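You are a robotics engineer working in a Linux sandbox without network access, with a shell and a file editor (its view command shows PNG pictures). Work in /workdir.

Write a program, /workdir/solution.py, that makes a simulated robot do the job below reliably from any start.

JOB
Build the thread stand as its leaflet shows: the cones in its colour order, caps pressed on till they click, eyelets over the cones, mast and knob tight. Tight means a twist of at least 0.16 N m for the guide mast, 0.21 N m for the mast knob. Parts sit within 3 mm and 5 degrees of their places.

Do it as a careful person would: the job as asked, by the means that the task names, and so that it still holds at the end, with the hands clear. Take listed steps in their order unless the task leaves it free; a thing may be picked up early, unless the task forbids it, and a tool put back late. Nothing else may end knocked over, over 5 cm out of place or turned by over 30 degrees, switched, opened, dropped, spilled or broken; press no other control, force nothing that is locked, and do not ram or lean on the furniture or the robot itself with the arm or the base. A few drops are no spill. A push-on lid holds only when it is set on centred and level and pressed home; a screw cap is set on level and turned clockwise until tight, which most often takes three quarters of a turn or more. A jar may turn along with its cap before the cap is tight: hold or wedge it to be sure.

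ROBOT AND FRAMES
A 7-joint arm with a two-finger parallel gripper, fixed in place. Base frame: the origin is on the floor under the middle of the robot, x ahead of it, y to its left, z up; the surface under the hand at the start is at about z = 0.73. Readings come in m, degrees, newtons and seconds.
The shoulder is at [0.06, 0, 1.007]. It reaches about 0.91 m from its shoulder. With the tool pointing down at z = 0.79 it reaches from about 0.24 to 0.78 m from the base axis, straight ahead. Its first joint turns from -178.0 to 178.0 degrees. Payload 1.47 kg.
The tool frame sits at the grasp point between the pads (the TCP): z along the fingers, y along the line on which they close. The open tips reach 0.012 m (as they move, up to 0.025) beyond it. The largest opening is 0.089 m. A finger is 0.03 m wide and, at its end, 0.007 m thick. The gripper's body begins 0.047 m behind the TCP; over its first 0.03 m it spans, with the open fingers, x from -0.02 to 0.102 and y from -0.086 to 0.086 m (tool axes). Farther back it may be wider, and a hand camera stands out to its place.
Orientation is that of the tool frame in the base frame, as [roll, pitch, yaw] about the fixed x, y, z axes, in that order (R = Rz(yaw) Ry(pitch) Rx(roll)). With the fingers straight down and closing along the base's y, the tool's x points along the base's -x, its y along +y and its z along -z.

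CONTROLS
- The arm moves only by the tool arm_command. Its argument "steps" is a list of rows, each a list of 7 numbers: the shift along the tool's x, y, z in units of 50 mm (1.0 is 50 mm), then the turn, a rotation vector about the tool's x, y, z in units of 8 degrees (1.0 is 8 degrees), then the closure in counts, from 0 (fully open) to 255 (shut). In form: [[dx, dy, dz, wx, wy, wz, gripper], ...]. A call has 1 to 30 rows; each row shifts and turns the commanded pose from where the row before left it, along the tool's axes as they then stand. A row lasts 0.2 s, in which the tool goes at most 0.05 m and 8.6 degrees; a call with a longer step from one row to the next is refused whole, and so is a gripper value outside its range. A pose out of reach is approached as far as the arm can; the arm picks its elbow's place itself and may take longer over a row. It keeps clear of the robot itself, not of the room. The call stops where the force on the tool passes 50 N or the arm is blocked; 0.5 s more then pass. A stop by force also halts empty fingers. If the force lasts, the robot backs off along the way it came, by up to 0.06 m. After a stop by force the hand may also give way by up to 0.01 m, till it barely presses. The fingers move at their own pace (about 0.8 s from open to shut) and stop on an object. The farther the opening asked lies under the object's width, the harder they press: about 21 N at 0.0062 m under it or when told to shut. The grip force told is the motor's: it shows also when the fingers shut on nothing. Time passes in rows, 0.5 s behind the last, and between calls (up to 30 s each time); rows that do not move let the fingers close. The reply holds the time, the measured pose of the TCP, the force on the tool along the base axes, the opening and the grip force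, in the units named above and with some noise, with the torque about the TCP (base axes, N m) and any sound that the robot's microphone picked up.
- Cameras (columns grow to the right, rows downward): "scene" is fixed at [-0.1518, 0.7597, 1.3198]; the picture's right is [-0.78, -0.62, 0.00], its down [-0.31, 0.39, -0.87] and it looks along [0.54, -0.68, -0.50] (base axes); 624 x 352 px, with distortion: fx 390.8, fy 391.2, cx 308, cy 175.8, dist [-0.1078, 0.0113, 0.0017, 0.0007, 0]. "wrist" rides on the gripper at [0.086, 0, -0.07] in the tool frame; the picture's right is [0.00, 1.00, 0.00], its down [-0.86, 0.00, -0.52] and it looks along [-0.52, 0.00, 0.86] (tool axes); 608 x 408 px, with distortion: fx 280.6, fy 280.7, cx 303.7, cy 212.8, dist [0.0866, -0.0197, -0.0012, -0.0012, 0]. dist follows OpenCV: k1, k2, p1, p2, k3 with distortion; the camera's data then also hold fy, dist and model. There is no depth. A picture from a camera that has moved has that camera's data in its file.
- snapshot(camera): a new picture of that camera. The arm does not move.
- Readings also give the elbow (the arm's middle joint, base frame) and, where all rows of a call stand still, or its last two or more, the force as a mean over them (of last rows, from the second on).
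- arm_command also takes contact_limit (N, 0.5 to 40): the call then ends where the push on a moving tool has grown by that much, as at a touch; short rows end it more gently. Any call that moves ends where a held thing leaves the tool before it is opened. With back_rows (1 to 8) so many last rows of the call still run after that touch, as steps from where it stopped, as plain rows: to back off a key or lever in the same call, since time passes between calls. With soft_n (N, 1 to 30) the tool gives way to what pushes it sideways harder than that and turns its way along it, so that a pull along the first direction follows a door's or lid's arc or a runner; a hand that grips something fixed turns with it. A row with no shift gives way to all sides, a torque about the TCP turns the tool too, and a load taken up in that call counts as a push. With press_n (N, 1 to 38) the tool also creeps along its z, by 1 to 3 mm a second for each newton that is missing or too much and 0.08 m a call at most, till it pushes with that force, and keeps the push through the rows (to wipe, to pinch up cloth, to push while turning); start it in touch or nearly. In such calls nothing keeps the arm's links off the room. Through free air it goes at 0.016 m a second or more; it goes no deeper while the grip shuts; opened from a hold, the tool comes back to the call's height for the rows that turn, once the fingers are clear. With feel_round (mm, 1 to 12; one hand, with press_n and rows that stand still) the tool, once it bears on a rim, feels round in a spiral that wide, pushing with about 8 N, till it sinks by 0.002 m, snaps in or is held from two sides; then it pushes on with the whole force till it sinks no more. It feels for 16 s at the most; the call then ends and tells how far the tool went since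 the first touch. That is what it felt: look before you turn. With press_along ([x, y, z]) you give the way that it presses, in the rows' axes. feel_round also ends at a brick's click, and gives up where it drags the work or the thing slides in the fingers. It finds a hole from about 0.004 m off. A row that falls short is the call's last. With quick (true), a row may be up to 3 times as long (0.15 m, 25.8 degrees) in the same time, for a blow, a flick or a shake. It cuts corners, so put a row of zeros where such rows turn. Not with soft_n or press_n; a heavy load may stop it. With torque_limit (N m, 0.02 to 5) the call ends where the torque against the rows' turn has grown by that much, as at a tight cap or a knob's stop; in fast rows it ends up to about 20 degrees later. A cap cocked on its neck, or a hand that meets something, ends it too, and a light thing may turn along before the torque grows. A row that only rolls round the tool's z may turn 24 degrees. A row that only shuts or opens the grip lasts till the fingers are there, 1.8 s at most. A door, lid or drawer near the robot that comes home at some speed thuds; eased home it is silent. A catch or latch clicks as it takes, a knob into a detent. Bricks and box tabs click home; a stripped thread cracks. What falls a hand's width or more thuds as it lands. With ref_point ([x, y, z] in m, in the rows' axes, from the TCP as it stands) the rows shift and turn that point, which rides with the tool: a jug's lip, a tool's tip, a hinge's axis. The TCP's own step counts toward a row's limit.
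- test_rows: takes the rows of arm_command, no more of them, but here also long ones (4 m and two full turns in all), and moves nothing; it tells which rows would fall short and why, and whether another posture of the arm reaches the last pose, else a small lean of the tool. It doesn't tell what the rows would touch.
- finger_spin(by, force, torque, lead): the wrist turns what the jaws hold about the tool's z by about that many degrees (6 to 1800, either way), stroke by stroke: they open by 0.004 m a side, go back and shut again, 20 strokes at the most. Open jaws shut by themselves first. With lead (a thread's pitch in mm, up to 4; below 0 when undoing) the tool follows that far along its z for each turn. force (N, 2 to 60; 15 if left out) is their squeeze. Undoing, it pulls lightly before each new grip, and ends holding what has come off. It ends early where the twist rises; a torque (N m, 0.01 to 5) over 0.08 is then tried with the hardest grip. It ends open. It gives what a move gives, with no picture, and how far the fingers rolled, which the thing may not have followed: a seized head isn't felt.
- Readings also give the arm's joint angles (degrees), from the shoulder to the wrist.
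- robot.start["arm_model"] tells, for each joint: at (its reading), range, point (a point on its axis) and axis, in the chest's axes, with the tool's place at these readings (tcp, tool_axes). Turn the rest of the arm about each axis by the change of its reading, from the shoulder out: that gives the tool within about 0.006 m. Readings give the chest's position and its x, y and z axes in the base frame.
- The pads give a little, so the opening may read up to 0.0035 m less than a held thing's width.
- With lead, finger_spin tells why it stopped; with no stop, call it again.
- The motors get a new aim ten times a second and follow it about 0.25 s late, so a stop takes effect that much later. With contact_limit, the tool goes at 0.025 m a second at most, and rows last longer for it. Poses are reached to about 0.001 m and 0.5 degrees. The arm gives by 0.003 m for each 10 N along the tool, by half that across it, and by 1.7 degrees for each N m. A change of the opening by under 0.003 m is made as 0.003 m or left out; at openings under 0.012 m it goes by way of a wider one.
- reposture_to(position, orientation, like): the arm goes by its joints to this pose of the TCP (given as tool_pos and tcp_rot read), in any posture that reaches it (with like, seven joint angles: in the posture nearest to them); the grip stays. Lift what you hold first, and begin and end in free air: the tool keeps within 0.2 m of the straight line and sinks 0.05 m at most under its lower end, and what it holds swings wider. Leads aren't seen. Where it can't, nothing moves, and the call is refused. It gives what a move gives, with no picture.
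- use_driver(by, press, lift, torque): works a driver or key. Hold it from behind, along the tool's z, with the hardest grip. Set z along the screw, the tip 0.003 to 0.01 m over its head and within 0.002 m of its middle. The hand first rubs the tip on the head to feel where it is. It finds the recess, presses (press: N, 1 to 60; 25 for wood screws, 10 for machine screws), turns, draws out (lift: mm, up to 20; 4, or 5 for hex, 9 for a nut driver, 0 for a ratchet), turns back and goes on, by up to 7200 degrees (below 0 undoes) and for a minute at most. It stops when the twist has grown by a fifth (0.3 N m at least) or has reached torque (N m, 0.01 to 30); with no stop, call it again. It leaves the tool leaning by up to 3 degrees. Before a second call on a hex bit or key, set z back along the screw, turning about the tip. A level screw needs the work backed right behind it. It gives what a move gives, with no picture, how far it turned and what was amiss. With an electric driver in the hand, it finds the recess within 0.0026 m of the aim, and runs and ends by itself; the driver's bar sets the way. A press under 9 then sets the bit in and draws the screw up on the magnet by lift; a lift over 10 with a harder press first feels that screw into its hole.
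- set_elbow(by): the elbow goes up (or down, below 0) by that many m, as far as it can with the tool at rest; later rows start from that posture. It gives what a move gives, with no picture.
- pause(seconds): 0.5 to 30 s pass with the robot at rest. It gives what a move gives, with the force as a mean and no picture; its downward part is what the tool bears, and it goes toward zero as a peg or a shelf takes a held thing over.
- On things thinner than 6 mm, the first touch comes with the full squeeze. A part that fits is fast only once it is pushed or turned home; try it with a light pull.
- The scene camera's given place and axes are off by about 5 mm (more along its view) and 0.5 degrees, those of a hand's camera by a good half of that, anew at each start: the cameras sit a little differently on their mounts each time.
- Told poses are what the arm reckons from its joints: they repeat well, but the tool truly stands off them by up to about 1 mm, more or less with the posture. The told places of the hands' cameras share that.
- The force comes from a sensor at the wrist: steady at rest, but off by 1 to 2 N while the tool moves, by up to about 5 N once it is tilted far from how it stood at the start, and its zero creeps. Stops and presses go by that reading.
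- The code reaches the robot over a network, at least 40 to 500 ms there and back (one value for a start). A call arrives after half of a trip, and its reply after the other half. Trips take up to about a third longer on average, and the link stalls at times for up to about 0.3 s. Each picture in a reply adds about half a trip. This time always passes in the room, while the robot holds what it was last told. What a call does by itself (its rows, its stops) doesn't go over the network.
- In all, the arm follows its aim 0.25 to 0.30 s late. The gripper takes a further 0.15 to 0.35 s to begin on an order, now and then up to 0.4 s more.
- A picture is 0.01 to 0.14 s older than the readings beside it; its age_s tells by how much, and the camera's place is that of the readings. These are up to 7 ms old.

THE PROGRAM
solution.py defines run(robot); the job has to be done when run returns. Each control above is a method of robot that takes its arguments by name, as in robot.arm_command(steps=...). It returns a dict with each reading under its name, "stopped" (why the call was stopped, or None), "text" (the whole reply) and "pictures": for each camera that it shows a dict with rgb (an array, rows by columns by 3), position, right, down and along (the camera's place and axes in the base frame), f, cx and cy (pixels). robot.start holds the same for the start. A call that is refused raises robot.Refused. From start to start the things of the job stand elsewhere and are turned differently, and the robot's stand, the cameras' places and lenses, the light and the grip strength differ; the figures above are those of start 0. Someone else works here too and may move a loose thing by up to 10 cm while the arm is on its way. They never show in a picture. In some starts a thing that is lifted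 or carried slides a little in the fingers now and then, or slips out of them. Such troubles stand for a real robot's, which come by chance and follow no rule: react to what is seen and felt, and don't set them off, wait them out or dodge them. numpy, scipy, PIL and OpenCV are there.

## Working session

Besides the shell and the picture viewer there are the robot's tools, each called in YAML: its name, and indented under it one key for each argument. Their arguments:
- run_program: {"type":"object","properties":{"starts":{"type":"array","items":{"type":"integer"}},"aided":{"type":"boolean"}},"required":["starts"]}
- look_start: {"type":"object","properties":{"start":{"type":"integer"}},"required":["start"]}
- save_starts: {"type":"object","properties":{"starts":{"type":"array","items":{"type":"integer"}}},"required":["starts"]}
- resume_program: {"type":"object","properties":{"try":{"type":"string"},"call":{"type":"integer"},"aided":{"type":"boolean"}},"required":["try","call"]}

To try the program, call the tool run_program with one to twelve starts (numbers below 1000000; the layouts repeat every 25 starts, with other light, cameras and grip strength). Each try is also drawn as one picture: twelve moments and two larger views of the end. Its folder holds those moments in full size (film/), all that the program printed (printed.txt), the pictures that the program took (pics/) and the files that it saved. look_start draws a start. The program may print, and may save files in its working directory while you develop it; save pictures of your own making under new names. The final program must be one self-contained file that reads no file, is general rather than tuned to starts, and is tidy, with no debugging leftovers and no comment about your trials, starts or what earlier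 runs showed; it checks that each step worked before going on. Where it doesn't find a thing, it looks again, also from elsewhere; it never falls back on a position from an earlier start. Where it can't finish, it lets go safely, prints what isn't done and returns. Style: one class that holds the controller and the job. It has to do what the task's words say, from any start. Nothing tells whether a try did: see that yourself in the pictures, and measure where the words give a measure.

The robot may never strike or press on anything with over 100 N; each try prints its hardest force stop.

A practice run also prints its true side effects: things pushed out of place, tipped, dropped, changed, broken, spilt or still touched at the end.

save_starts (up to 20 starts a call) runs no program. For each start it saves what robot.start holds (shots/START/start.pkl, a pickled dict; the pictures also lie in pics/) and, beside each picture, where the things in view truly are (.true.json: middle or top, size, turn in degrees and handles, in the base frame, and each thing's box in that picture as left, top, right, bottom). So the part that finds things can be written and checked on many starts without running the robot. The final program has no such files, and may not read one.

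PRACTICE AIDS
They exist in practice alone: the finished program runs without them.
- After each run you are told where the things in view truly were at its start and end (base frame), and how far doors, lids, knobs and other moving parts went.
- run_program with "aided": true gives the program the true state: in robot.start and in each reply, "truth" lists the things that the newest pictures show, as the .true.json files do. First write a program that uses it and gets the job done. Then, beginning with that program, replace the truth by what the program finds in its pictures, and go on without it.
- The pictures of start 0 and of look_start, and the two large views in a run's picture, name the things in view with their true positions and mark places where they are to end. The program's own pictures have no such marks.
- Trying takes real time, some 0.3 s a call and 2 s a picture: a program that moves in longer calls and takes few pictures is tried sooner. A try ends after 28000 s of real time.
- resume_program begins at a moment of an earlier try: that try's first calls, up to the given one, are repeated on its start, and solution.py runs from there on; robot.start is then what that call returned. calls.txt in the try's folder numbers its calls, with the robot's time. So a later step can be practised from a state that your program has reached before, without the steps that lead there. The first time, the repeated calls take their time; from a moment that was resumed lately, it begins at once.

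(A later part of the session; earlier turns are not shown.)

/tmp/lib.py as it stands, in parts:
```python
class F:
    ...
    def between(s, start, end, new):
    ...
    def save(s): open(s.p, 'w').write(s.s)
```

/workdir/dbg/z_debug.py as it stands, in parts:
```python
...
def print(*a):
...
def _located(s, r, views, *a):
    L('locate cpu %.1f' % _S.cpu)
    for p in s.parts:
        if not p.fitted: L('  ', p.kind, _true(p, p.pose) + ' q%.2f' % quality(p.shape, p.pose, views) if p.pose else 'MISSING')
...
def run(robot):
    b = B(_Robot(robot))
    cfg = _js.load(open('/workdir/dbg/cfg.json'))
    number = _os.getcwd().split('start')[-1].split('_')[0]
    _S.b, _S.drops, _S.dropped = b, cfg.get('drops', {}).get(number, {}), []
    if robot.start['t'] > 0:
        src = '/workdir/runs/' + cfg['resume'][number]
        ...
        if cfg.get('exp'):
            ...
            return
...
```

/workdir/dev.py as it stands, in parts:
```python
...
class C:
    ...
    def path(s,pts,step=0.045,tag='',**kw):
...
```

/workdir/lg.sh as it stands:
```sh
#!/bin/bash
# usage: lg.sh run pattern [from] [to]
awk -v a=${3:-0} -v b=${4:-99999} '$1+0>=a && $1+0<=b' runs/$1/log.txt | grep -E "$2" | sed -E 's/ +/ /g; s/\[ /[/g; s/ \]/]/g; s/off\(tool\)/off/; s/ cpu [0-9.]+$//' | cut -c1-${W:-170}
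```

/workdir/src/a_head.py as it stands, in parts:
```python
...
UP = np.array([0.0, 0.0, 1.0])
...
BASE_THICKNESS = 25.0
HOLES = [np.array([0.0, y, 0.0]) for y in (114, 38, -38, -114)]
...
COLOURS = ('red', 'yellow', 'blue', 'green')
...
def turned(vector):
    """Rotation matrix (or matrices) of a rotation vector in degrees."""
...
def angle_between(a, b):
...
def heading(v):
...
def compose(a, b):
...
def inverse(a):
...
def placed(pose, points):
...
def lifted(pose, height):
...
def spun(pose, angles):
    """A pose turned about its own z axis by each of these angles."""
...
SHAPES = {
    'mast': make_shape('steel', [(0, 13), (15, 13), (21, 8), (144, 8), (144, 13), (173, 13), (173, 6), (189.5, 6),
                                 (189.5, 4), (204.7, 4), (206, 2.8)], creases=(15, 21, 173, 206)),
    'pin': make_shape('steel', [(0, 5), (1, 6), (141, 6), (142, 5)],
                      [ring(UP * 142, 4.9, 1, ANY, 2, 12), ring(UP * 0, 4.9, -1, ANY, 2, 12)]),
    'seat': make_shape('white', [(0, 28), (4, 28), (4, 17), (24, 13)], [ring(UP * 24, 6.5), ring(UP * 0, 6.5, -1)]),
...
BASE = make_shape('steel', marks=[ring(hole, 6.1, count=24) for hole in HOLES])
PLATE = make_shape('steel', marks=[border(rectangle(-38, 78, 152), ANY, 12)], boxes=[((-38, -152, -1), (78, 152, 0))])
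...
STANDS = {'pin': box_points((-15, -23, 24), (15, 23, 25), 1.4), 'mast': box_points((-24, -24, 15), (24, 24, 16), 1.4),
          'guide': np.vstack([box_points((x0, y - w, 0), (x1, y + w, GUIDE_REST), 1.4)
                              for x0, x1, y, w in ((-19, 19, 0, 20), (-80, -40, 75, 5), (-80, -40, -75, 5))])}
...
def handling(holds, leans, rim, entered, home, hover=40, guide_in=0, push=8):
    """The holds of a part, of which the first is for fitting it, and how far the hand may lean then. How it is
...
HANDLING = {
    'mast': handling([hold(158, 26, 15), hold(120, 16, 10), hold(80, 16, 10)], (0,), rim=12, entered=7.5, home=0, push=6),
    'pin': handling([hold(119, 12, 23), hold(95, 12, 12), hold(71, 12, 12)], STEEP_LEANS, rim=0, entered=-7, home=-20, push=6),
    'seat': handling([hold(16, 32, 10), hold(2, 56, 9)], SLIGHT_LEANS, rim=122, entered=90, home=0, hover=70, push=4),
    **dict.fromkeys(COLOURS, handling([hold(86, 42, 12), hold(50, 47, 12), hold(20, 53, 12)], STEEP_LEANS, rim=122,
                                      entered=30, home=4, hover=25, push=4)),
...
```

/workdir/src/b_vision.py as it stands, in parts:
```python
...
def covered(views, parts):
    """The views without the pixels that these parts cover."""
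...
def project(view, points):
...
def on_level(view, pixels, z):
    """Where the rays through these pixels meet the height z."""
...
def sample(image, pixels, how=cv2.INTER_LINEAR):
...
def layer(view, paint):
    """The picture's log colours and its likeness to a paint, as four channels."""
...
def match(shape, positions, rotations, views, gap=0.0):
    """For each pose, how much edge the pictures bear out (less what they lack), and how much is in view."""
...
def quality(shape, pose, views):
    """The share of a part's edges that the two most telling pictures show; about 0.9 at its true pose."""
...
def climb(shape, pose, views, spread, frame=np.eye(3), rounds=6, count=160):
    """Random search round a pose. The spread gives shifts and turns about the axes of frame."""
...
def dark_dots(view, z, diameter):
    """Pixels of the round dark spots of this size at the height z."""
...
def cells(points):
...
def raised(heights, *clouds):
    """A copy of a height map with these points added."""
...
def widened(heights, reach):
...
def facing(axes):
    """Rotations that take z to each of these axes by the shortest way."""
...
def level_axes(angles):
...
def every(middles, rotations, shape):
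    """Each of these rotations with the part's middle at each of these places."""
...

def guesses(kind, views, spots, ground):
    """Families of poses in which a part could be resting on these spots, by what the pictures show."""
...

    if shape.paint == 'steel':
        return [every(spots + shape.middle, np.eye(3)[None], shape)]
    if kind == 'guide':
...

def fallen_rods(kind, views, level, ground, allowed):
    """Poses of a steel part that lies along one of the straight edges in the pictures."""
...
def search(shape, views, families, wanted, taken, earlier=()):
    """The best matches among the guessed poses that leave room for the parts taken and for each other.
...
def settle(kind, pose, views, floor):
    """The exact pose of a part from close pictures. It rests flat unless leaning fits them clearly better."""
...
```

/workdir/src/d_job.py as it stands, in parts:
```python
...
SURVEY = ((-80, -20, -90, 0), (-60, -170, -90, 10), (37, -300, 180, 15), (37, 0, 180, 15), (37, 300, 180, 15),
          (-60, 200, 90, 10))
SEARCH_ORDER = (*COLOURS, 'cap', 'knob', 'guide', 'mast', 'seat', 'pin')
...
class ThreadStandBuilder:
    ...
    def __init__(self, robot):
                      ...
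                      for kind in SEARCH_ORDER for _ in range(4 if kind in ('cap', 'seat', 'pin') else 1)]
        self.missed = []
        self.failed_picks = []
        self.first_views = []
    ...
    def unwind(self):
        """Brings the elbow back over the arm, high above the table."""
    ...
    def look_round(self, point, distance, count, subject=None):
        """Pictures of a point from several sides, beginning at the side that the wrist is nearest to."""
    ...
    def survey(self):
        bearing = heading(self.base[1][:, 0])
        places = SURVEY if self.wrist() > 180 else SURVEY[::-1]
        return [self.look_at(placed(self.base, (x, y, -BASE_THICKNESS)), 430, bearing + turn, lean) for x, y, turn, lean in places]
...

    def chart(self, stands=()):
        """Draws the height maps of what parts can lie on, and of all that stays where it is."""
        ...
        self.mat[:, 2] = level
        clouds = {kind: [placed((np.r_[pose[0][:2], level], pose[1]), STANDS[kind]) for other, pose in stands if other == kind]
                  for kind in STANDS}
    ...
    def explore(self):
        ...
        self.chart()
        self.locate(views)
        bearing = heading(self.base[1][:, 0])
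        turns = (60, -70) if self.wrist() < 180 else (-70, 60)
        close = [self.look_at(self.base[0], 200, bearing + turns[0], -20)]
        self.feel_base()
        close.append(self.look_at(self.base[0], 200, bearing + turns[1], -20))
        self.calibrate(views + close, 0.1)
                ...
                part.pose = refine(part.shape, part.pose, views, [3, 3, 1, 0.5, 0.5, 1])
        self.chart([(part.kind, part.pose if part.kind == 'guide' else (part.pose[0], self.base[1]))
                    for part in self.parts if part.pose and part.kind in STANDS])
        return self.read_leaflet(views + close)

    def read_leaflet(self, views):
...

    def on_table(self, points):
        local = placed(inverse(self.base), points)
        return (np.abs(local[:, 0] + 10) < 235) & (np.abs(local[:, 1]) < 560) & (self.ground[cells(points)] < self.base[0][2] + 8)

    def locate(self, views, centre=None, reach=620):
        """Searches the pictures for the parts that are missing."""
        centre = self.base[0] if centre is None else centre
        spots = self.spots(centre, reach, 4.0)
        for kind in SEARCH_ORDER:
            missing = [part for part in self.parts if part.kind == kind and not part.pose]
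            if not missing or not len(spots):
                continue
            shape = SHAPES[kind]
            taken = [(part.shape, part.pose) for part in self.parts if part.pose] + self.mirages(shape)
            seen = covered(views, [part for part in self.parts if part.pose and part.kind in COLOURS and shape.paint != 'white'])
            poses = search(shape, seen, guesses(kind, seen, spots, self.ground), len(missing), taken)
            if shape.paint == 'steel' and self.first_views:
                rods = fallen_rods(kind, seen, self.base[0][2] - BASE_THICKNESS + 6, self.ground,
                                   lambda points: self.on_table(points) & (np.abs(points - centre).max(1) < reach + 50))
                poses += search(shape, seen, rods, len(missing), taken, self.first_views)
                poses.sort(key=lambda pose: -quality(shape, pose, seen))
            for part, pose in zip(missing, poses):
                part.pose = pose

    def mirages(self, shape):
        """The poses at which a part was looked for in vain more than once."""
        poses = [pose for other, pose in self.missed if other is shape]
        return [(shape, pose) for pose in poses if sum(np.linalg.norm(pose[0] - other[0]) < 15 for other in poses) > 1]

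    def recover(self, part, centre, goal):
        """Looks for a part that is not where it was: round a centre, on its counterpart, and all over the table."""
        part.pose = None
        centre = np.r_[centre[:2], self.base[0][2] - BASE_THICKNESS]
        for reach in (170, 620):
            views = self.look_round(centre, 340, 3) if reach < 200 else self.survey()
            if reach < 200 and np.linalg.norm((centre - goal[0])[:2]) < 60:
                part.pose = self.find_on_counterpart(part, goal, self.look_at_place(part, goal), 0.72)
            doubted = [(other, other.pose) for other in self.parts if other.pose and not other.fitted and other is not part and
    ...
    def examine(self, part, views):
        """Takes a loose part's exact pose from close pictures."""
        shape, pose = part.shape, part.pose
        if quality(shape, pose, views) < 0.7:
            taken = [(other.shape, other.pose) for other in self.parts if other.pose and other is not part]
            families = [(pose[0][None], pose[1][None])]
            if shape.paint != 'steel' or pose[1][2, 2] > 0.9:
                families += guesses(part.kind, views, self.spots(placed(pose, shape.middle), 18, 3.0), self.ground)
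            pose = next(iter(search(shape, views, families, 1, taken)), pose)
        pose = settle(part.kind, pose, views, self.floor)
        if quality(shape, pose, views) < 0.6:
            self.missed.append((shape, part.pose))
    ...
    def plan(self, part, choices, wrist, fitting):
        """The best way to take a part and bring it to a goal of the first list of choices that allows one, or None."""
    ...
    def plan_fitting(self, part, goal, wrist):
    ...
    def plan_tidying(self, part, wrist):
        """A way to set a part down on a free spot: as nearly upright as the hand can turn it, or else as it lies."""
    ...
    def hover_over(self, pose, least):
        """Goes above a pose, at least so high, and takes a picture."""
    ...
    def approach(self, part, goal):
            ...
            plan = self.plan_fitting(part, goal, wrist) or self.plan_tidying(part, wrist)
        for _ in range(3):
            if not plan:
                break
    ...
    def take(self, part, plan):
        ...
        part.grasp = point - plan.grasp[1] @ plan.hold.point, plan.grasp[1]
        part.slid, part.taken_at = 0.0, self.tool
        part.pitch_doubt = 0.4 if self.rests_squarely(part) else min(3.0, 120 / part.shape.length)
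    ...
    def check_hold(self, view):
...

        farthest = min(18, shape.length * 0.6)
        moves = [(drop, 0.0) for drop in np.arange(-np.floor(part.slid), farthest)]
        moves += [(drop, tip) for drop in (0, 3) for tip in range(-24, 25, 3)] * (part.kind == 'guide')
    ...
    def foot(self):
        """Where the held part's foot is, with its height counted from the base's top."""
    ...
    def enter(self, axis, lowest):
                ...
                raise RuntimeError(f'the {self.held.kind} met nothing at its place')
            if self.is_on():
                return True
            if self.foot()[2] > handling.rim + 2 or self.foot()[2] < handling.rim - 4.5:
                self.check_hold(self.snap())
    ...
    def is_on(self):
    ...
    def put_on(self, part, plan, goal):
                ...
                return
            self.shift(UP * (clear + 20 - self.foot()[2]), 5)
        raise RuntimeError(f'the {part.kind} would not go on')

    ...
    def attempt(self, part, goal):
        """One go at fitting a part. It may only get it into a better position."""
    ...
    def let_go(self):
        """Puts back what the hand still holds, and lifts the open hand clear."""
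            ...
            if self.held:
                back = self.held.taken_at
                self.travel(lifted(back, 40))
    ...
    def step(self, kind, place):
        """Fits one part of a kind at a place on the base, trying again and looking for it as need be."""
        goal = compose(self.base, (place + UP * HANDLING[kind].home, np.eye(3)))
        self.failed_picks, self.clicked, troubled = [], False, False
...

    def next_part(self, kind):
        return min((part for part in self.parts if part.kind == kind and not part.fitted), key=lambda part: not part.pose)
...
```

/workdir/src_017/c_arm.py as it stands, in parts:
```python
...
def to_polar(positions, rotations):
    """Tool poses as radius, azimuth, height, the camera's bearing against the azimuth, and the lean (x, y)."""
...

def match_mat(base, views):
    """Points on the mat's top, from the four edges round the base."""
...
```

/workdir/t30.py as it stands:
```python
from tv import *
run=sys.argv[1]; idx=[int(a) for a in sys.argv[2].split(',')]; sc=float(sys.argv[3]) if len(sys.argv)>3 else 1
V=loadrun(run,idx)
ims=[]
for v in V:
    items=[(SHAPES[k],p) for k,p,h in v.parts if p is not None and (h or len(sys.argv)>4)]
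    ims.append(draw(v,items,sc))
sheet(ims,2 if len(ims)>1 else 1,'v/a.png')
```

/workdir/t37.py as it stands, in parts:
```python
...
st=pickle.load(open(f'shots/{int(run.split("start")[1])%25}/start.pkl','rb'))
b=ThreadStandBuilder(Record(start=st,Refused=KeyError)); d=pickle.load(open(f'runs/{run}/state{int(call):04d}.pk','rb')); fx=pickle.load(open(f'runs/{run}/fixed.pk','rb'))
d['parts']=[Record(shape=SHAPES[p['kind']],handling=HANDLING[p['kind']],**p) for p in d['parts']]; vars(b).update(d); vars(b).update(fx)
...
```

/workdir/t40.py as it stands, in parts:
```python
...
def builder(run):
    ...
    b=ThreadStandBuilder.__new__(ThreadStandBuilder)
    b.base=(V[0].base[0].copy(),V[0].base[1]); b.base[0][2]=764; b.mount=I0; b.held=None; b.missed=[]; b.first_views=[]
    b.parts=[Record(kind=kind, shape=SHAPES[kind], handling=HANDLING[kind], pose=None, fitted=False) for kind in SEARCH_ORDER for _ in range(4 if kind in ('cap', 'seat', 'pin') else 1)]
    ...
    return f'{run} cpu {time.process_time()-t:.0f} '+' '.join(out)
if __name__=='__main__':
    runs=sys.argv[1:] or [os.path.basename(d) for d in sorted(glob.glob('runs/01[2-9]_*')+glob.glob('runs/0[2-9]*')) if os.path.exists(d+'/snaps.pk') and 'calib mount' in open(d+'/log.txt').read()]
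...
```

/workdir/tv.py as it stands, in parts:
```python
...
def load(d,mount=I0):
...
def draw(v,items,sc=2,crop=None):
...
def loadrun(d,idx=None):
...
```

```bash
cd /workdir; ./lg.sh 018_start10 "snap|RECOVER|PRINT|examine|plan|seat" 340 460 | cut -c1-150 | head -50
```

```text
 341 c182 took seat o32.6 grasp [0.5 0. 28.4]
 344 c184 DROP seat at row 7 of 12
 350 c185 PRINT Trying again, as the seat slipped out of the fingers.
 354 c187 RECOVER seat [415.6 314.7 901.1]
 359 c190 snap 42 [428.8 288.2 989.7] wrist 79 J [63 -1 -24 114 0 67 102]
 363 c192 snap 43 [438.5 334.5 989.9] wrist 180 J [59 6 -18 106 2 68 -1]
 368 c194 snap 44 [390.7 330.7 989.8] wrist 281 J [56 -1 -11 114 0 67 -101]
 368 c194 seat [408.3 319.6 754.4] err [-10.7 0.6 -10.6] tilt 136.8/37 q0.54
 368 c194 seat [586.4 -0.1 751.5] err [0.4 -1.1 0.5] tilt 0.4/0 q0.88
 368 c194 seat [525.5 96.8 752.1] err [0.5 -0.2 1.1] tilt 1.6/0 q0.99
 368 c194 seat [786.9 131.6 752.8] err [0.9 -0.4 1.8] tilt 2.9/0 q0.90
 368 c194 RECOVERED seat [408.3 319.6 754.4] err [-10.7 0.6 -10.6] tilt 136.8/37 
 372 c197 snap 45 [423.5 310.9 879.6] wrist 287 J [52 8 -12 123 2 49 -108]
 376 c199 snap 46 [395.9 307.6 874.6] wrist 180 J [51 4 -9 128 1 48 -1]
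 376 c199 PRINT Trying again, as the seat is not where it was.
 380 c201 RECOVER seat [408.3 319.6 754.4]
 384 c204 snap 47 [421.3 293.2 990.7] wrist 78 J [46 -2 -7 115 0 66 102]
 388 c206 snap 48 [430.2 339.4 989.] wrist 180 J [44 6 -2 107 0 68 0]
 393 c208 snap 49 [383.7 336. 990.3] wrist 281 J [43 -2 3 115 0 66 -101]
 393 c208 seat [407.7 316.5 755.6] err [-11.3 -2.5 -9.4] tilt 134.1/37 q0.58
 393 c208 seat [586.4 -0.1 751.5] err [0.4 -1.1 0.5] tilt 0.4/0 q0.83
 393 c208 seat [525.5 96.8 752.1] err [0.5 -0.2 1.1] tilt 1.6/0 q0.98
 393 c208 seat [786.9 131.6 752.8] err [0.9 -0.4 1.8] tilt 2.9/0 q0.94
 393 c208 RECOVERED seat [407.7 316.5 755.6] err [-11.3 -2.5 -9.4] tilt 134.1/37 
 397 c211 snap 50 [421.8 306.8 878.3] wrist 287 J [39 7 1 124 0 49 -107]
 401 c213 snap 51 [394.3 305.1 875.2] wrist 180 J [43 4 -1 129 0 48 0]
 401 c213 PRINT Trying again, as the seat is not where it was.
 405 c215 RECOVER seat [407.7 316.5 755.6]
 409 c218 snap 52 [421.7 290.2 990.] wrist 79 J [38 -2 0 116 0 66 101]
 414 c220 snap 53 [429.5 337. 990.3] wrist 180 J [38 5 5 107 -1 68 1]
 418 c222 snap 54 [382.7 331.4 990.] wrist 281 J [37 -2 9 116 1 66 -102]
 418 c222 seat MISSING
 418 c222 seat [586.4 -0.1 751.5] err [0.4 -1.1 0.5] tilt 0.4/0 q0.78
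 418 c222 seat [525.5 96.8 752.1] err [0.5 -0.2 1.1] tilt 1.6/0 q0.97
 418 c222 seat [786.9 131.6 752.8] err [0.9 -0.4 1.8] tilt 2.9/0 q0.95
 422 c225 snap 55 [373.1 360.3 1074.8] wrist 266 J [38 0 11 99 0 81 -86]
 424 c227 snap 56 [534.6 224. 1078.5] wrist 290 J [21 13 0 82 10 89 -115]
 428 c229 snap 57 [675.2 180.4 1078.6] wrist 208 J [24 24 -14 72 15 73 -36]
 431 c231 snap 58 [401.5 331.7 1060.5] wrist 181 J [41 -22 3 134 3 37 -3]
 434 c233 snap 59 [252.5 605.6 1077.3] wrist 152 J [60 22 20 75 -17 72 37]
 438 c235 snap 60 [274.9 485.9 1079.1] wrist 69 J [63 15 9 80 -11 90 117]
 438 c235 seat [544.4 559.9 751.] tilt 118.8 q0.72
 438 c235 seat [586.4 -0.1 751.5] err [0.4 -1.1 0.5] tilt 0.4/0 q1.00
 438 c235 seat [525.5 96.8 752.1] err [0.5 -0.2 1.1] tilt 1.6/0 q1.00
 438 c235 seat [786.9 131.6 752.8] err [0.9 -0.4 1.8] tilt 2.9/0 q1.00
 438 c235 RECOVERED seat [544.4 559.9 751.] tilt 118.8 
 450 c238 snap 61 [496.3 556.5 863.5] wrist 132 J [50 47 9 69 -22 57 62]
 453 c240 snap 62 [503.9 533.3 861.7] wrist 164 J [39 41 17 82 -22 46 30]
 453 c240 PRINT Trying again, as the seat is not where it was.
 456 c242 RECOVER seat [544.4 559.9 751.]
```

```bash
cd /workdir; python3 t30.py 018_start10 43,44,45,46 1
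```

```text
(no output)
```

View /workdir/v/a.png

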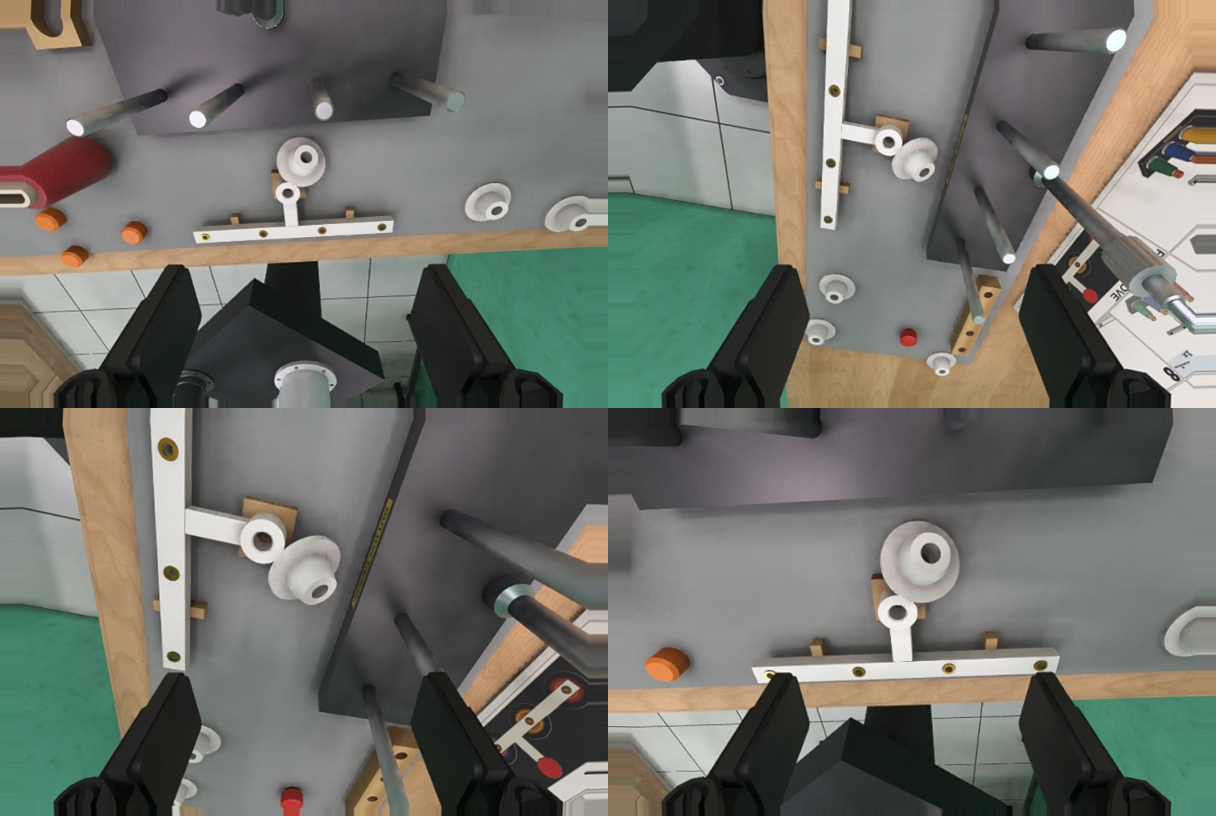

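```bash
cd /workdir; ./lg.sh 018_start14 "snap|knob" 0 40 | cut -c1-120 | head; python3 t30.py 018_start14 0,1,2,3,4,5 1
```

```text
 7 c5 snap 0 [415.7 83. 1074.4] wrist 257 J [14 -22 -1 121 0 81 -76]
 10 c7 snap 1 [434.5 -126.8 1078.3] wrist 289 J [5 -15 -25 112 3 85 -110]
 14 c9 snap 2 [503.7 -256.3 1077.9] wrist 210 J [-6 -4 -26 107 7 64 -35]
 18 c11 snap 3 [502. 43.8 1076.6] wrist 174 J [6 -19 0 122 -2 61 7]
 21 c13 snap 4 [503.2 344. 1077.3] wrist 142 J [21 7 22 94 -14 68 47]
 25 c15 snap 5 [434.6 242.1 1078.8] wrist 57 J [20 -2 17 100 -7 88 127]
 25 c15 knob MISSING
```

View /workdir/v/a.png

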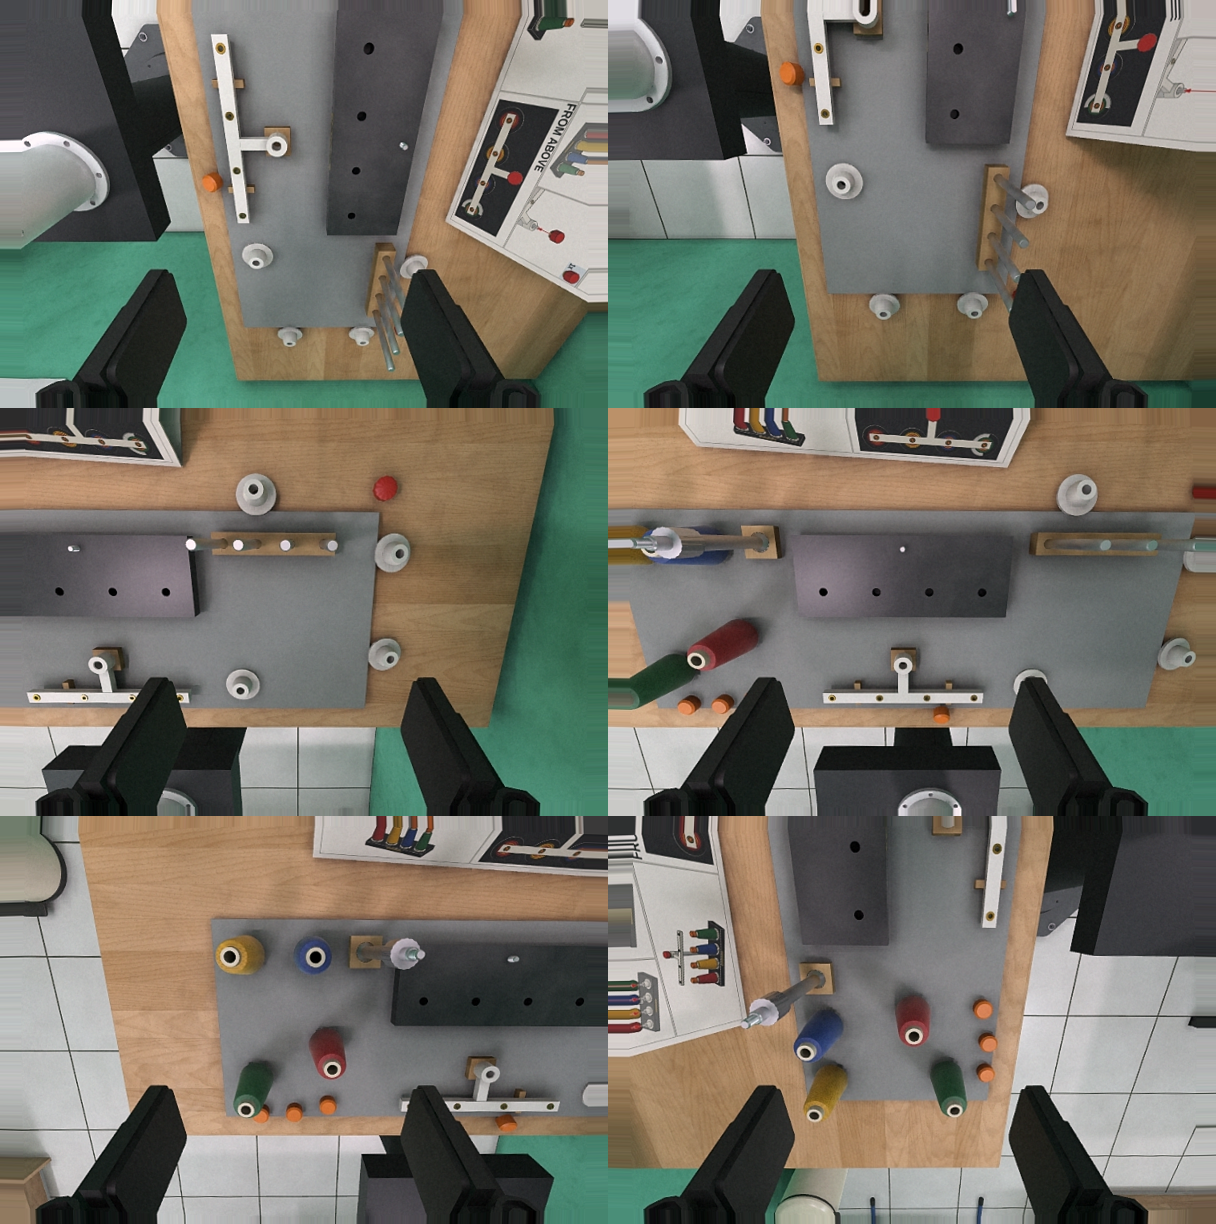

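```bash
cd /workdir; cp -r src src_018; cat dbg/lib.py; cat > t42.py <<'E'
from t40 import *
for run in ['018_start14','018_start23','017_start3']:
    b,V=builder(run)
    xs,ys=np.arange(-240,226,25),np.arange(550,-551,-25)
    G=np.stack(np.meshgrid(xs[::-1],ys,-25,indexing='ij'),-1)[:,:,0]
    P=placed(b.base,G.reshape(-1,3))
    n=sum(sample(v.free,project(v,P),cv2.INTER_NEAREST).astype(int) for v in V).reshape(G.shape[:2])
    ok=b.on_table(P).reshape(n.shape)
    print(run); print('\n'.join(''.join(str(a) if o else '.' for a,o in zip(r,k)) for r,k in zip(n,ok)))
E
python3 t42.py
```

```text
class F:
    def __init__(s, p): s.p = p; s.s = open(p).read()
    def rep(s, a, b):
        assert s.s.count(a) == 1, (s.s.count(a), a)
        s.s = s.s.replace(a, b)
    def between(s, start, end, new):
        assert s.s.count(start) == 1 and s.s.count(end) == 1, (start, s.s.count(start), end, s.s.count(end))
        assert s.s.index(start) < s.s.index(end)
        s.s = s.s[:s.s.index(start)] + new + s.s[s.s.index(end):]
    def save(s): open(s.p, 'w').write(s.s)
018_start14
111111222233.................4444333331111112
111111123333333334445555554444433333321112222
111111113333333334445555554444433333221222223
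211111113333333334445555555444444444444223333
222222233333333334455555555444444444444333333
222222233333333334455555555444444444444333333
222222233333333334455555555544444444444433333
222222233333333334555555555544444444444433333
222222333333333334555555555544444444444433333
222222333333333334555555555554444444444443333
222222333333333344555555555554444444444443333
222223333333333345555555555554444444444443333
222223333333333345555555555554444444444443333
222223333333333345555555555555444444444444333
221123333333332235445555554455434444444444322
211133333333322245444555544455333444444444222
111133333333222245444445444455333334444444222
111133333332222245444444444455433334444444322
111133333322222245444433444455433333444333322
018_start23
111111123333333344.................3332111111
111111123333333344455555554444443333321111222
211111123333333344455555554444433333321122222
222222233333333344455555555444444444433222233
222222333333333344455555555444444444444333333
222222333333333344555555555444444444444333333
222222333333333344555555555544444444444433333
222223333333333344555555555544444444444433333
222223333333333345555555555544444444444433333
222223333333333345555555555544444444444433333
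222233333333333345555555555554444444444443333
222233333333333355555555555554444444444443333
222233333333333355555555555554444444444443333
222233333333333355555555555554444444444443333
211333333333322355445555544555334444444444223
111333333333222455444555444555333444444444222
111333333332222455444454444555333344444444222
112333333322222455444434444555333334444444222
111223333222223455444333444555433333444444322
017_start3
111111223333.............44444444433321111111
111111123333.....4445555544444443333321111122
111111123333333344455555554444433333221112223
211111123333333344455555554444433333222222333
222222233333333344455555554444444444443333333
222222333333333344555555555444444444444333333
222222333333333344555555555444444444444333333
222222333333333344555555555444444444444333333
222222333333333344555555555544444444444433333
222223333333333345555555555544444444444433333
222223333333333345555555555544444444444433333
222223333333333345555555555544444444444433333
222223333333333345555555555554444444444443333
222233333333333355555555555554444444444443333
211233333333322355445555544554334444444443223
111233333333222355444555544554333444444444222
111333333332222455444454444455333344444444222
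111233333322222354444444444455333334444444222
111333333322222355444434444455333333444434222
```

```bash
cd /workdir; cat > /tmp/p1.py <<'E'
import sys; sys.path.insert(0,'/workdir/dbg'); from lib import F
f=F('/workdir/src/b_vision.py')
f.between('def guesses(kind, views, spots, ground):', "    if shape.paint == 'steel':\n        return [every", '''def paint_mask(kind, view, spots):
    """The pixels that could belong to a part: by its paint or, for the guide, by the hole in its hub."""
    paint = SHAPES[kind].paint
    tone = layer(view, paint)[..., 3]
    if paint == 'white':
        pixels = project(view, spots)
        shown = sample(tone, pixels)[sample(view.free, pixels, cv2.INTER_NEAREST) > 0]
        tone = tone - (np.median(shown) if len(shown) else 0.0)
    mask = ((tone > 0.6) * view.free).astype(np.uint8)
    if kind == 'guide':
        mask[:] = 0
        for pixel in dark_dots(view, np.median(spots[:, 2]) + 32, 12.6):
            cv2.circle(mask, np.rint(pixel).astype(int).tolist(), 3, 1, -1)
    return mask


def guesses(kind, views, spots, ground):
    """Families of poses in which a part could be resting on these spots, by what the pictures show."""
    shape = SHAPES[kind]
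    masks = [cv2.dilate(paint_mask(kind, view, spots), np.ones((17, 17) if kind in COLOURS else (3, 3), np.uint8))
             for view in views]

    def shown(points):
        votes, chances = np.sum([sample(np.dstack([mask, view.free]), project(view, points), cv2.INTER_NEAREST)
                                 for mask, view in zip(masks, views)], 0, int).T
        return points[votes >= np.clip(chances - 1, 1, 2)]

''')
f.rep('''def fallen_rods(''','''def caught(kind, views, spots, heights):
    """Poses of a part that is caught on other things: any way up, wherever the pictures best agree on its paint."""
    shape = SHAPES[kind]
    low = heights[cells(spots)] + 6
    high = widened(heights, shape.length / 2 + shape.radius)[cells(spots)] + shape.radius + 8
    levels = np.arange(low.min(), high.max(), 5)
    spot, level = np.nonzero((levels >= low[:, None]) & (levels < high[:, None]))
    points, odds, middles = np.c_[spots[spot, :2], levels[level]], 1.0, []
    for view in views:
        share = cv2.GaussianBlur(paint_mask(kind, view, spots) - 0.3 * view.free, (0, 0), shape.radius / 2)
        odds = odds * (0.35 + sample(share, project(view, points)))
    for _ in range(3):
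        distances = np.linalg.norm(points - points[odds.argmax()], axis=1)
        middles.append(points[np.argsort(-odds * (distances < shape.length / 4 + 8))[:40]])
        odds[distances < shape.length / 2 + shape.radius] = 0
    rises = np.linspace(-1, 1, 240)
    axes = level_axes(137.5 * np.arange(240)) * np.sqrt(1 - rises ** 2)[:, None] + np.outer(rises, UP)
    return every(np.vstack(middles), facing(axes), shape)


def fallen_rods(''')
f.save()

f=F('/workdir/src/c_arm.py')
f.rep('''def match_mat(''','''def match_shift(things, views):
    """The motion along the table that fits these pairs of shape and pose clearly better to the pictures, or None."""
    random, centre, best = np.random.default_rng(0), things[0][1][0], np.zeros(3)
    for k in range(8):
        moves = np.vstack([np.zeros(3), best, best + random.normal(size=(200 if k else 4000, 3)) * [22, 22, 2.5] * 0.5 ** k / (1 + bool(k))])
        turns = turned(moves[:, 2:] * UP)
        shifts = centre + moves * [1, 1, 0] - turns @ centre
        support = sum(match(shape, shifts + turns @ pose[0], turns @ pose[1], views, 4 * 0.7 ** k)[0] for shape, pose in things)
        best = moves[support.argmax()]
    return (shifts[support.argmax()], turns[support.argmax()]) if support.max() > 1.3 * support[0] + 50 else None


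def match_mat(''')
f.save()

f=F('/workdir/src/d_job.py')
f.rep('''        self.missed = []
''','''        self.stands = []
        self.surveys = self.refusals = 0
        self.missed = []
''')
f.rep('''        bearing = heading(self.base[1][:, 0])
        places = SURVEY''','''        """Pictures of the whole table, from other sides each time."""
        bearing = heading(self.base[1][:, 0]) + (0, 30, -30)[self.surveys % 3]
        self.surveys += 1
        places = SURVEY''')
f.rep('def chart(self, stands=()):','def chart(self):')
f.rep('for other, pose in stands if other','for other, pose in self.stands if other')
f.rep('''        self.locate(views)
        bearing =''','''        self.locate(views)
        views += self.confirm_pins(views)
        if not all(part.pose for part in self.parts):
            views += self.survey()
            self.locate(views)
        bearing =''')
f.rep('''        self.chart([(part.kind, part.pose if part.kind == 'guide' else (part.pose[0], self.base[1]))
                    for part in self.parts if part.pose and part.kind in STANDS])
        return self.read_leaflet(views + close)
''','''        self.stands = [(part.kind, part.pose if part.kind == 'guide' else (part.pose[0], self.base[1]))
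                       for part in self.parts if part.pose and part.kind in STANDS]
        self.chart()
        return self.read_leaflet(views + close)

    def confirm_pins(self, views):
        """Finds the pins anew with closer pictures, which it returns: steel shows poorly, and they stand in the way."""
        pins = [part for part in self.parts if part.kind == 'pin' and part.pose]
        if not pins:
            return []
        closer = self.look_round(np.median([pin.pose[0] for pin in pins], 0) + 70 * UP, 330, 3)
        for pin in pins:
            pin.pose = None
        self.locate(views + closer)
        return closer

    def follow_board(self):
        """Looks whether the board has been shifted, and moves the model along with it."""
        views = self.look_round(self.base[0] + 40 * UP, 360, 2)
        fitted = [(part.shape, part.pose) for part in self.parts if part.fitted]
        shift = match_shift([(PLATE, self.base), (BASE, self.base), *fitted], views)
        if shift:
            for part in self.parts:
                if part.pose and self.floor[cells(part.pose[0])] > self.mat[0, 2] - 1:
                    part.pose = compose(shift, part.pose)
            self.base, self.mat = compose(shift, self.base), placed(shift, self.mat)
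            self.stands = [(kind, compose(shift, pose)) for kind, pose in self.stands]
            self.chart()
''')
f.between('    def on_table(self, points):','    def mirages(self, shape):','''    def on_table(self, points):
        local, sheet = placed(inverse(self.base), points), placed(inverse(self.leaflet), points)
        return ((np.abs(local[:, 0] + 10) < 235) & (np.abs(local[:, 1]) < 560) &
                ((sheet[:, 0] < -4) | (np.abs(sheet[:, 1]) > 214)))

    def find(self, kind, views, spots, wanted, others, shunned=()):
        """The best poses for parts of a kind over these spots: at rest or, failing that, caught on other things."""
        shape, taken = SHAPES[kind], [*((part.shape, part.pose) for part in others), *shunned]
        poses = search(shape, views, guesses(kind, views, spots, self.ground), wanted, taken)
        if kind not in STANDS and sum(quality(shape, pose, views) > 0.74 for pose in poses) < wanted:
            heights = raised(self.ground, *(placed(part.pose, part.shape.dense) for part in others))
            alike = [part for part in others if part.shape.paint == shape.paint]
            families = [caught(kind, covered(views, alike), spots, heights), *(spun(pose, [0.0]) for pose in poses)]
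            poses = search(shape, views, families, wanted, taken)
        return poses

    def locate(self, views, centre=None, reach=620):
        """Searches the pictures for the parts that are missing."""
        centre = self.base[0] if centre is None else centre
        spots = self.spots(centre, reach, 4.0)
        for kind in SEARCH_ORDER:
            missing = [part for part in self.parts if part.kind == kind and not part.pose]
            if not missing or not len(spots):
                continue
            shape, others = SHAPES[kind], [part for part in self.parts if part.pose]
            seen = covered(views, [part for part in others if part.kind in COLOURS and shape.paint != 'white'])
            poses = self.find(kind, seen, spots, len(missing), others, self.mirages(shape))
            if shape.paint == 'steel' and self.first_views:
                rods = fallen_rods(kind, seen, self.base[0][2] - BASE_THICKNESS + 6, self.ground,
                                   lambda points: self.on_table(points) & (np.abs(points - centre).max(1) < reach + 50))
                taken = [(part.shape, part.pose) for part in others] + self.mirages(shape)
                poses += search(shape, seen, rods, len(missing), taken, self.first_views)
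                poses.sort(key=lambda pose: -quality(shape, pose, seen))
            for part, pose in zip(missing, poses):
                part.pose = pose

''')
f.between("        if quality(shape, pose, views) < 0.7:\n            taken", "        pose = settle(part.kind, pose, views, self.floor)", '''        if quality(shape, pose, views) < 0.7:
            others = [other for other in self.parts if other.pose and other is not part]
            spots = self.spots(placed(pose, shape.middle), 18, 3.0)
            poses = [pose, *search(shape, views, [spun(pose, [0.0])], 1, [(other.shape, other.pose) for other in others])]
            if len(spots) and (shape.paint != 'steel' or pose[1][2, 2] > 0.9):
                poses += self.find(part.kind, views, spots, 1, others)
            pose = max(poses, key=lambda option: match(shape, *spun(option, [0.0]), views)[0])
''')
f.rep('part.slid, part.taken_at = 0.0, self.tool','part.slid, part.taken_at = 0.0, compose(self.tool, part.grasp)')
f.rep('back = self.held.taken_at','back = compose(self.held.taken_at, inverse(self.held.grasp))')
f.rep('''        farthest = min(18, shape.length * 0.6)
''','''        farthest = 42 if part.kind == 'pin' else min(24, shape.length * 0.6)
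''')
f.rep('''                if self.is_on():
                    return True
            odds''','''                if self.is_on() or self.foot()[2] > handling.rim + handling.guide_in + 6:
                    return self.is_on()
            odds''')
f.rep('''            self.shift(UP * (clear + 20 - self.foot()[2]), 5)
        raise''','''            self.shift(UP * max(clear + 20 - self.foot()[2], 45), 5)
        self.refusals += 1
        raise''')
f.rep('''        for _ in range(3):
            view = self.hover_over(lifted(plan.place''','''        for _ in range(2):
            view = self.hover_over(lifted(plan.place''')
f.between("        goal = compose(self.base, (place + UP * HANDLING[kind].home","    def next_part(",'''        self.failed_picks, self.clicked, self.refusals, troubled = [], False, 0, False
        part = self.next_part(kind)
        for _ in range(12):
            try:
                if troubled:
                    self.let_go()
                if abs(self.joints[2]) > 40:
                    self.unwind()
                if troubled:
                    self.follow_board()
                goal = compose(self.base, (place + UP * HANDLING[kind].home, np.eye(3)))
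                if troubled or not part.pose:
                    self.recover(part, placed(part.pose, part.shape.middle) if part.pose else goal[0], goal)
                part, troubled = part if part.pose and troubled else self.next_part(kind), False
                if part.pose:
                    self.attempt(part, goal)
            except self.troubles as trouble:
                print(f'Trying again, as {trouble}.')
                troubled = True
            if part.fitted or self.refusals > 3:
                break
        if not part.fitted:
            raise RuntimeError(f'the {kind} could not be fitted')

''')
f.save()
E
python3 /tmp/p1.py && ./mk.sh && sed -i 's/b.first_views=\[\]/b.first_views=[]; b.stands=[]/' t40.py && cat > t43.py <<'E'
# offline recover on saved views: run, views, kind
from t40 import *
def state(run,n):
    b,V0=builder(run); v=loadrun(run,[n])[0]; fx=pickle.load(open(f'runs/{run}/fixed.pk','rb'))
    b.base=v.base; b.floor,b.ground,b.first_views=fx['floor'],fx['ground'],fx['first_views']
    for p,(k,pose,h) in zip(b.parts,sorted(v.parts,key=lambda x:SEARCH_ORDER.index(x[0]))): p.pose=pose; p.fitted=pose is not None and abs(placed(inverse(b.base),pose[0])[0]-30)<31 and abs(placed(inverse(b.base),pose[0])[1])<116
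    return b
def show(b,p,V):
    if not p.pose: return print(p.kind,'MISSING')
    mid=placed(p.pose,p.shape.middle); T=[t for v in V for t in v.truth if p.kind in t['name'].split()]
    t=min(T,key=lambda t:np.linalg.norm(np.array(t['centre'])*1000-mid)) if T else None
    print(p.kind,mid.round(),'tilt %.0f q%.2f'%(angle_between(UP,p.pose[1][:,2]),quality(p.shape,p.pose,V)),t and ((mid-np.array(t['centre'])*1000).round(1),t['tilt']))
if __name__=='__main__':
    run=sys.argv[1]; idx=[int(a) for a in sys.argv[2].split(',')]; b=state(run,idx[0]); V=loadrun(run,idx)
    miss=[p for p in b.parts if not p.pose]; t=time.process_time()
    c=np.mean([on_level(v,v.centre[None],740)[0] for v in V],0)
    b.locate(V,c,170 if len(V)<5 else 620); print('cpu %.1f'%(time.process_time()-t))
    for p in miss: show(b,p,V)
    if len(sys.argv)>3:
        W=loadrun(run,[int(a) for a in sys.argv[3].split(',')]); p=miss[0]; b.examine(p,W); show(b,p,W)
        b.arm=pickle.load(open(sorted(glob.glob(f'runs/{run}/state*'))[0],'rb'))['arm']; b.failed_picks=[]
        pl=b.plan_fitting(p,compose(b.base,(HOLES[0]+UP*p.handling.home,np.eye(3))),180) or b.plan_tidying(p,180)
        print(pl and (pl.fitting,pl.cost,to_polar(*pl.pick).round()))
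    sheet([draw(v,[(p.shape,p.pose) for p in miss if p.pose],1) for v in V],2,'v/a.png')
E
python3 t43.py 018_start10 42,43,44 45,46;  ./lg.sh 018_start14 "snap|RECOVER|blue" 640 720 | cut -c1-120 | head -20
```

```text
1871 solution.py
cpu 4.7
seat [408. 316. 753.] tilt 137 q0.67 (array([-10.9,  -2.7, -12. ]), 37)
 643 c308 PRINT Trying again, as the blue slipped out of the fingers.
 647 c310 RECOVER blue [495.1 80.6 954.8]
 650 c313 snap 66 [482.8 106.7 989.5] wrist 281 J [-18 -8 31 121 4 66 -105]
 657 c316 snap 67 [592.6 -33.6 942.3] wrist 134 J [-24 35 17 75 10 94 41]
 661 c318 snap 68 [445. -61.8 940.6] wrist 80 J [-33 -12 8 137 36 63 65]
 661 c318 blue MISSING
 666 c321 snap 69 [436.2 249.4 1080.6] wrist 56 J [-19 -1 56 98 -7 88 128]
 670 c323 snap 70 [504. 350.7 1076.9] wrist 142 J [-14 16 65 92 -27 73 55]
 674 c326 snap 71 [417.7 49.5 1059.9] wrist 172 J [-16 -50 21 150 20 48 -6]
 678 c328 snap 72 [504.7 -249.8 1079.4] wrist 209 J [-29 -5 -3 108 8 64 -35]
 682 c330 snap 73 [435.8 -119.2 1079.3] wrist 288 J [-18 -14 -4 112 8 85 -114]
 685 c332 snap 74 [416.6 89. 1075.3] wrist 256 J [-10 -23 19 120 7 82 -83]
 685 c332 blue [687.8 190.5 862.1] tilt 118.6 q0.59
 685 c332 RECOVERED blue [687.8 190.5 862.1] tilt 118.6 
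 693 c335 snap 75 [667.9 222. 1015.7] wrist 282 J [10 37 26 61 -31 85 -87]
 697 c337 snap 76 [646. 177.6 1013.2] wrist 180 J [1 16 18 95 -6 56 4]
 697 c337 PRINT Trying again, as the blue is not where it was.
 702 c339 RECOVER blue [687.8 190.5 862.1]
 707 c342 snap 77 [666.5 210.6 989.4] wrist 298 J [0 40 32 62 -20 83 -108]
 712 c344 snap 78 [652.7 179.5 988.5] wrist 180 J [2 18 18 96 -7 52 4]Traceback (most recent call last):
  File "/workdir/t43.py", line 20, in <module>
    W=loadrun(run,[int(a) for a in sys.argv[3].split(',')]); p=miss[0]; b.examine(p,W); show(b,p,W)
                                                                        ~~~~~~~~~^^^^^
  File "/workdir/src/d_job.py", line 410, in examine
    raise RuntimeError(f'the {part.kind} is not where it was')
RuntimeError: the seat is not where it was
```

```bash
cd /workdir; cat > t44.py <<'E'
from t43 import *
run='018_start10'; b=state(run,42); V=loadrun(run,[42,43,44]); sh=SHAPES['seat']
others=[p for p in b.parts if p.pose]; spots=b.spots(np.array([415,314,740.]),170,4.0)
H=raised(b.ground,*(placed(p.pose,p.shape.dense) for p in others))
fam=caught('seat',covered(V,[p for p in others if p.shape.paint=='white']),spots,H)
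mids=(fam[0]+fam[1]@sh.middle)[::240]
for k in range(3): print(mids[40*k:40*k+40].min(0),mids[40*k:40*k+40].max(0))
s,T=match(sh,*fam,V,2.5); s/=T+192
for k in np.argsort(-s)[:6]: print((fam[0][k]+fam[1][k]@sh.middle).round(),fam[1][k][:,2],s[k])
f2=every(np.array([[419,319,765.]]),fam[1][:240],sh); s,T=match(sh,*f2,V,2.5); k=s.argmax(); print(s[k]/(T[k]+192),f2[1][k][:,2])
p=climb(sh,(f2[0][k],f2[1][k]),V,[3,3,3,5,5,5]); print(placed(p,sh.middle),angle_between(UP,p[1][:,2]),quality(sh,p,V))
sheet([draw(v,[(sh,p)],4,(placed(p,sh.middle),200)) for v in V],3,'v/a.png')
E
python3 t44.py
```

```text
[445.   244.   746.92] [465.   260.   756.92]
[337.   364.   746.92] [353.   384.   756.92]
[353.   356.   776.92] [369.   380.   791.92]
[369. 368. 792.] [ 0.17 -0.36 -0.92] -0.0676845633149066
[369. 372. 787.] [-0.08  0.3  -0.95] -0.06928390127714246
[365. 372. 792.] [-0.73  0.38  0.56] -0.06955927736438186
[369. 372. 787.] [-0.57  0.48  0.67] -0.06988546919089848
[365. 372. 792.] [-0.1   0.09 -0.99] -0.07009002525125
[445. 252. 747.] [ 0.79  0.6  -0.12] -0.07058822810149186
0.44206105694801995 [0.53 0.09 0.84]
[419.76 319.76 765.24] 35.849960265058584 0.9321705875761379
```

```bash
cd /workdir; cat >> t44.py <<'E'
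C=covered(V,[p for p in others if p.shape.paint=='white'])
sheet([np.dstack([paint_mask('seat',v,spots)*255,v.free*100,v.rgb[...,2].astype(np.uint8)]) for v in C],2,'v/a.png')
E
python3 t44.py >/dev/null
```

```text
(no output)
```

View /workdir/v/a.png

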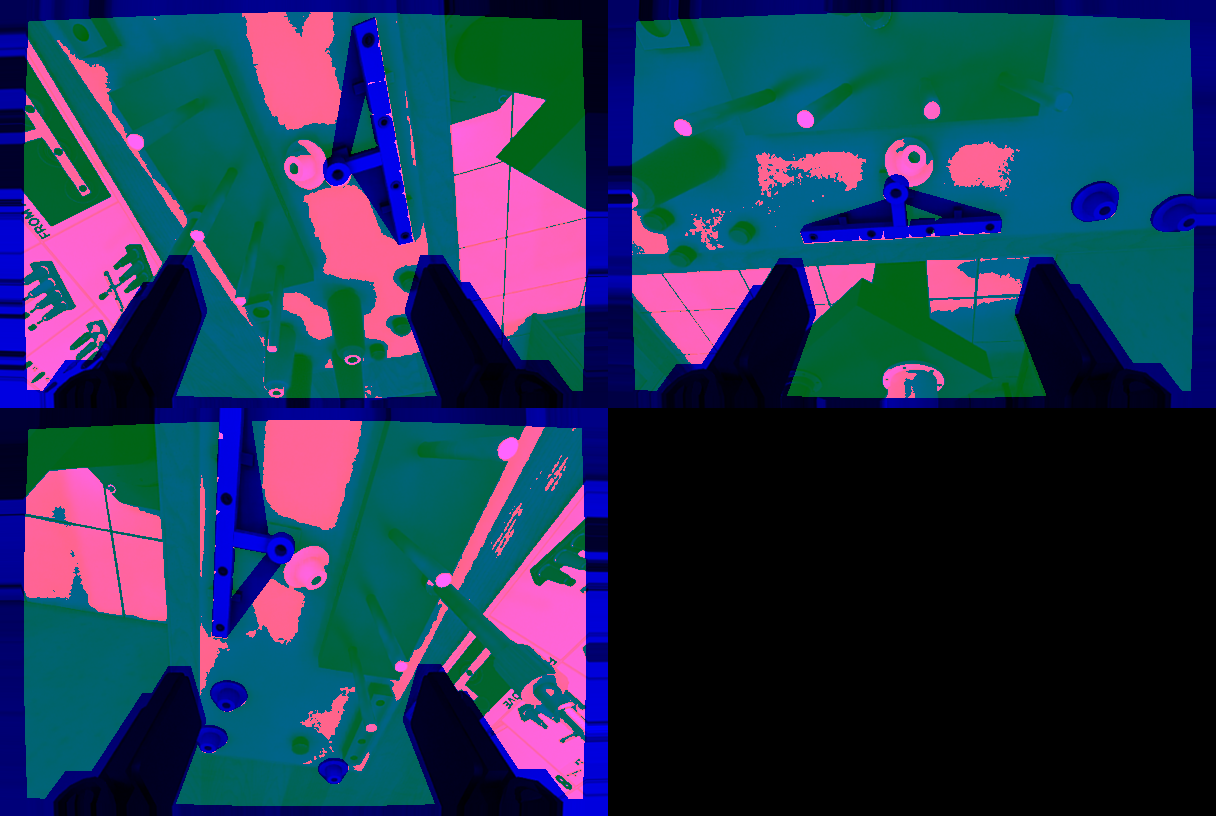

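```bash
cd /workdir; cat > /tmp/p2.py <<'E'
import sys; sys.path.insert(0,'/workdir/dbg'); from lib import F
f=F('/workdir/src/b_vision.py')
f.between("    points, odds, middles = np.c_[spots[spot","    rises = np.linspace(-1, 1, 240)",'''    points, odds, middles = np.c_[spots[spot, :2], levels[level]], 1.0, []
    for view in views:
        tone = layer(view, shape.paint)[..., 3].clip(max=None if shape.paint == 'white' else 2)
        blob = cv2.GaussianBlur(tone, (0, 0), shape.radius / 2) - cv2.GaussianBlur(tone, (0, 0), shape.radius * 1.5)
        odds = odds * np.exp(sample(blob.clip(-0.5, 1) * view.free, project(view, points)))
    for _ in range(4):
        distances = np.linalg.norm(points - points[odds.argmax()], axis=1)
        middles.append(points[np.argsort(-odds * (distances < shape.length / 4 + 8))[:40]])
        odds[distances < shape.length / 2 + shape.radius] = 0
''')
f.save()
E
python3 /tmp/p2.py; python3 t44.py | head -6; python3 t43.py 018_start10 42,43,44 45,46; python3 t43.py 018_start14 66,67,68;  python3 t43.py 018_start14 69,70,71,72,73,74
```

```text
[401.   316.   761.92] [413.   324.   781.92]
[449.   356.   911.92] [465.   376.   921.92]
[509.   396.   946.92] [521.   408.   966.92]
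[413. 320. 772.] [-0.84 -0.19 -0.51] 0.10478561423496117
[413. 320. 767.] [-0.84 -0.19 -0.51] 0.10336232410595303
[413. 324. 777.] [-0.92 -0.   -0.4 ] 0.0990331187014723
cpu 6.1
seat [418. 320. 772.] tilt 30 q0.74 (array([-1. ,  1.4,  7.1]), 37)
seat [419. 320. 766.] tilt 37 q0.93 (array([0.1, 0.8, 1.3]), 37)
(False, np.float64(17.77136595169013), array([485.,  41., 790., 164.,   0.,  14.]))
cpu 20.1
blue [480.  53. 914.] tilt 40 q0.85 (array([-1.7, -0.7,  4.1]), 33)
knob [480. 244. 748.] tilt 88 q0.32 None
cpu 32.1
blue [484.  55. 889.] tilt 79 q0.63 (array([  2.4,   0.9, -21.1]), 33)
knob [ 639. -374.  738.] tilt 4 q0.98 None
```

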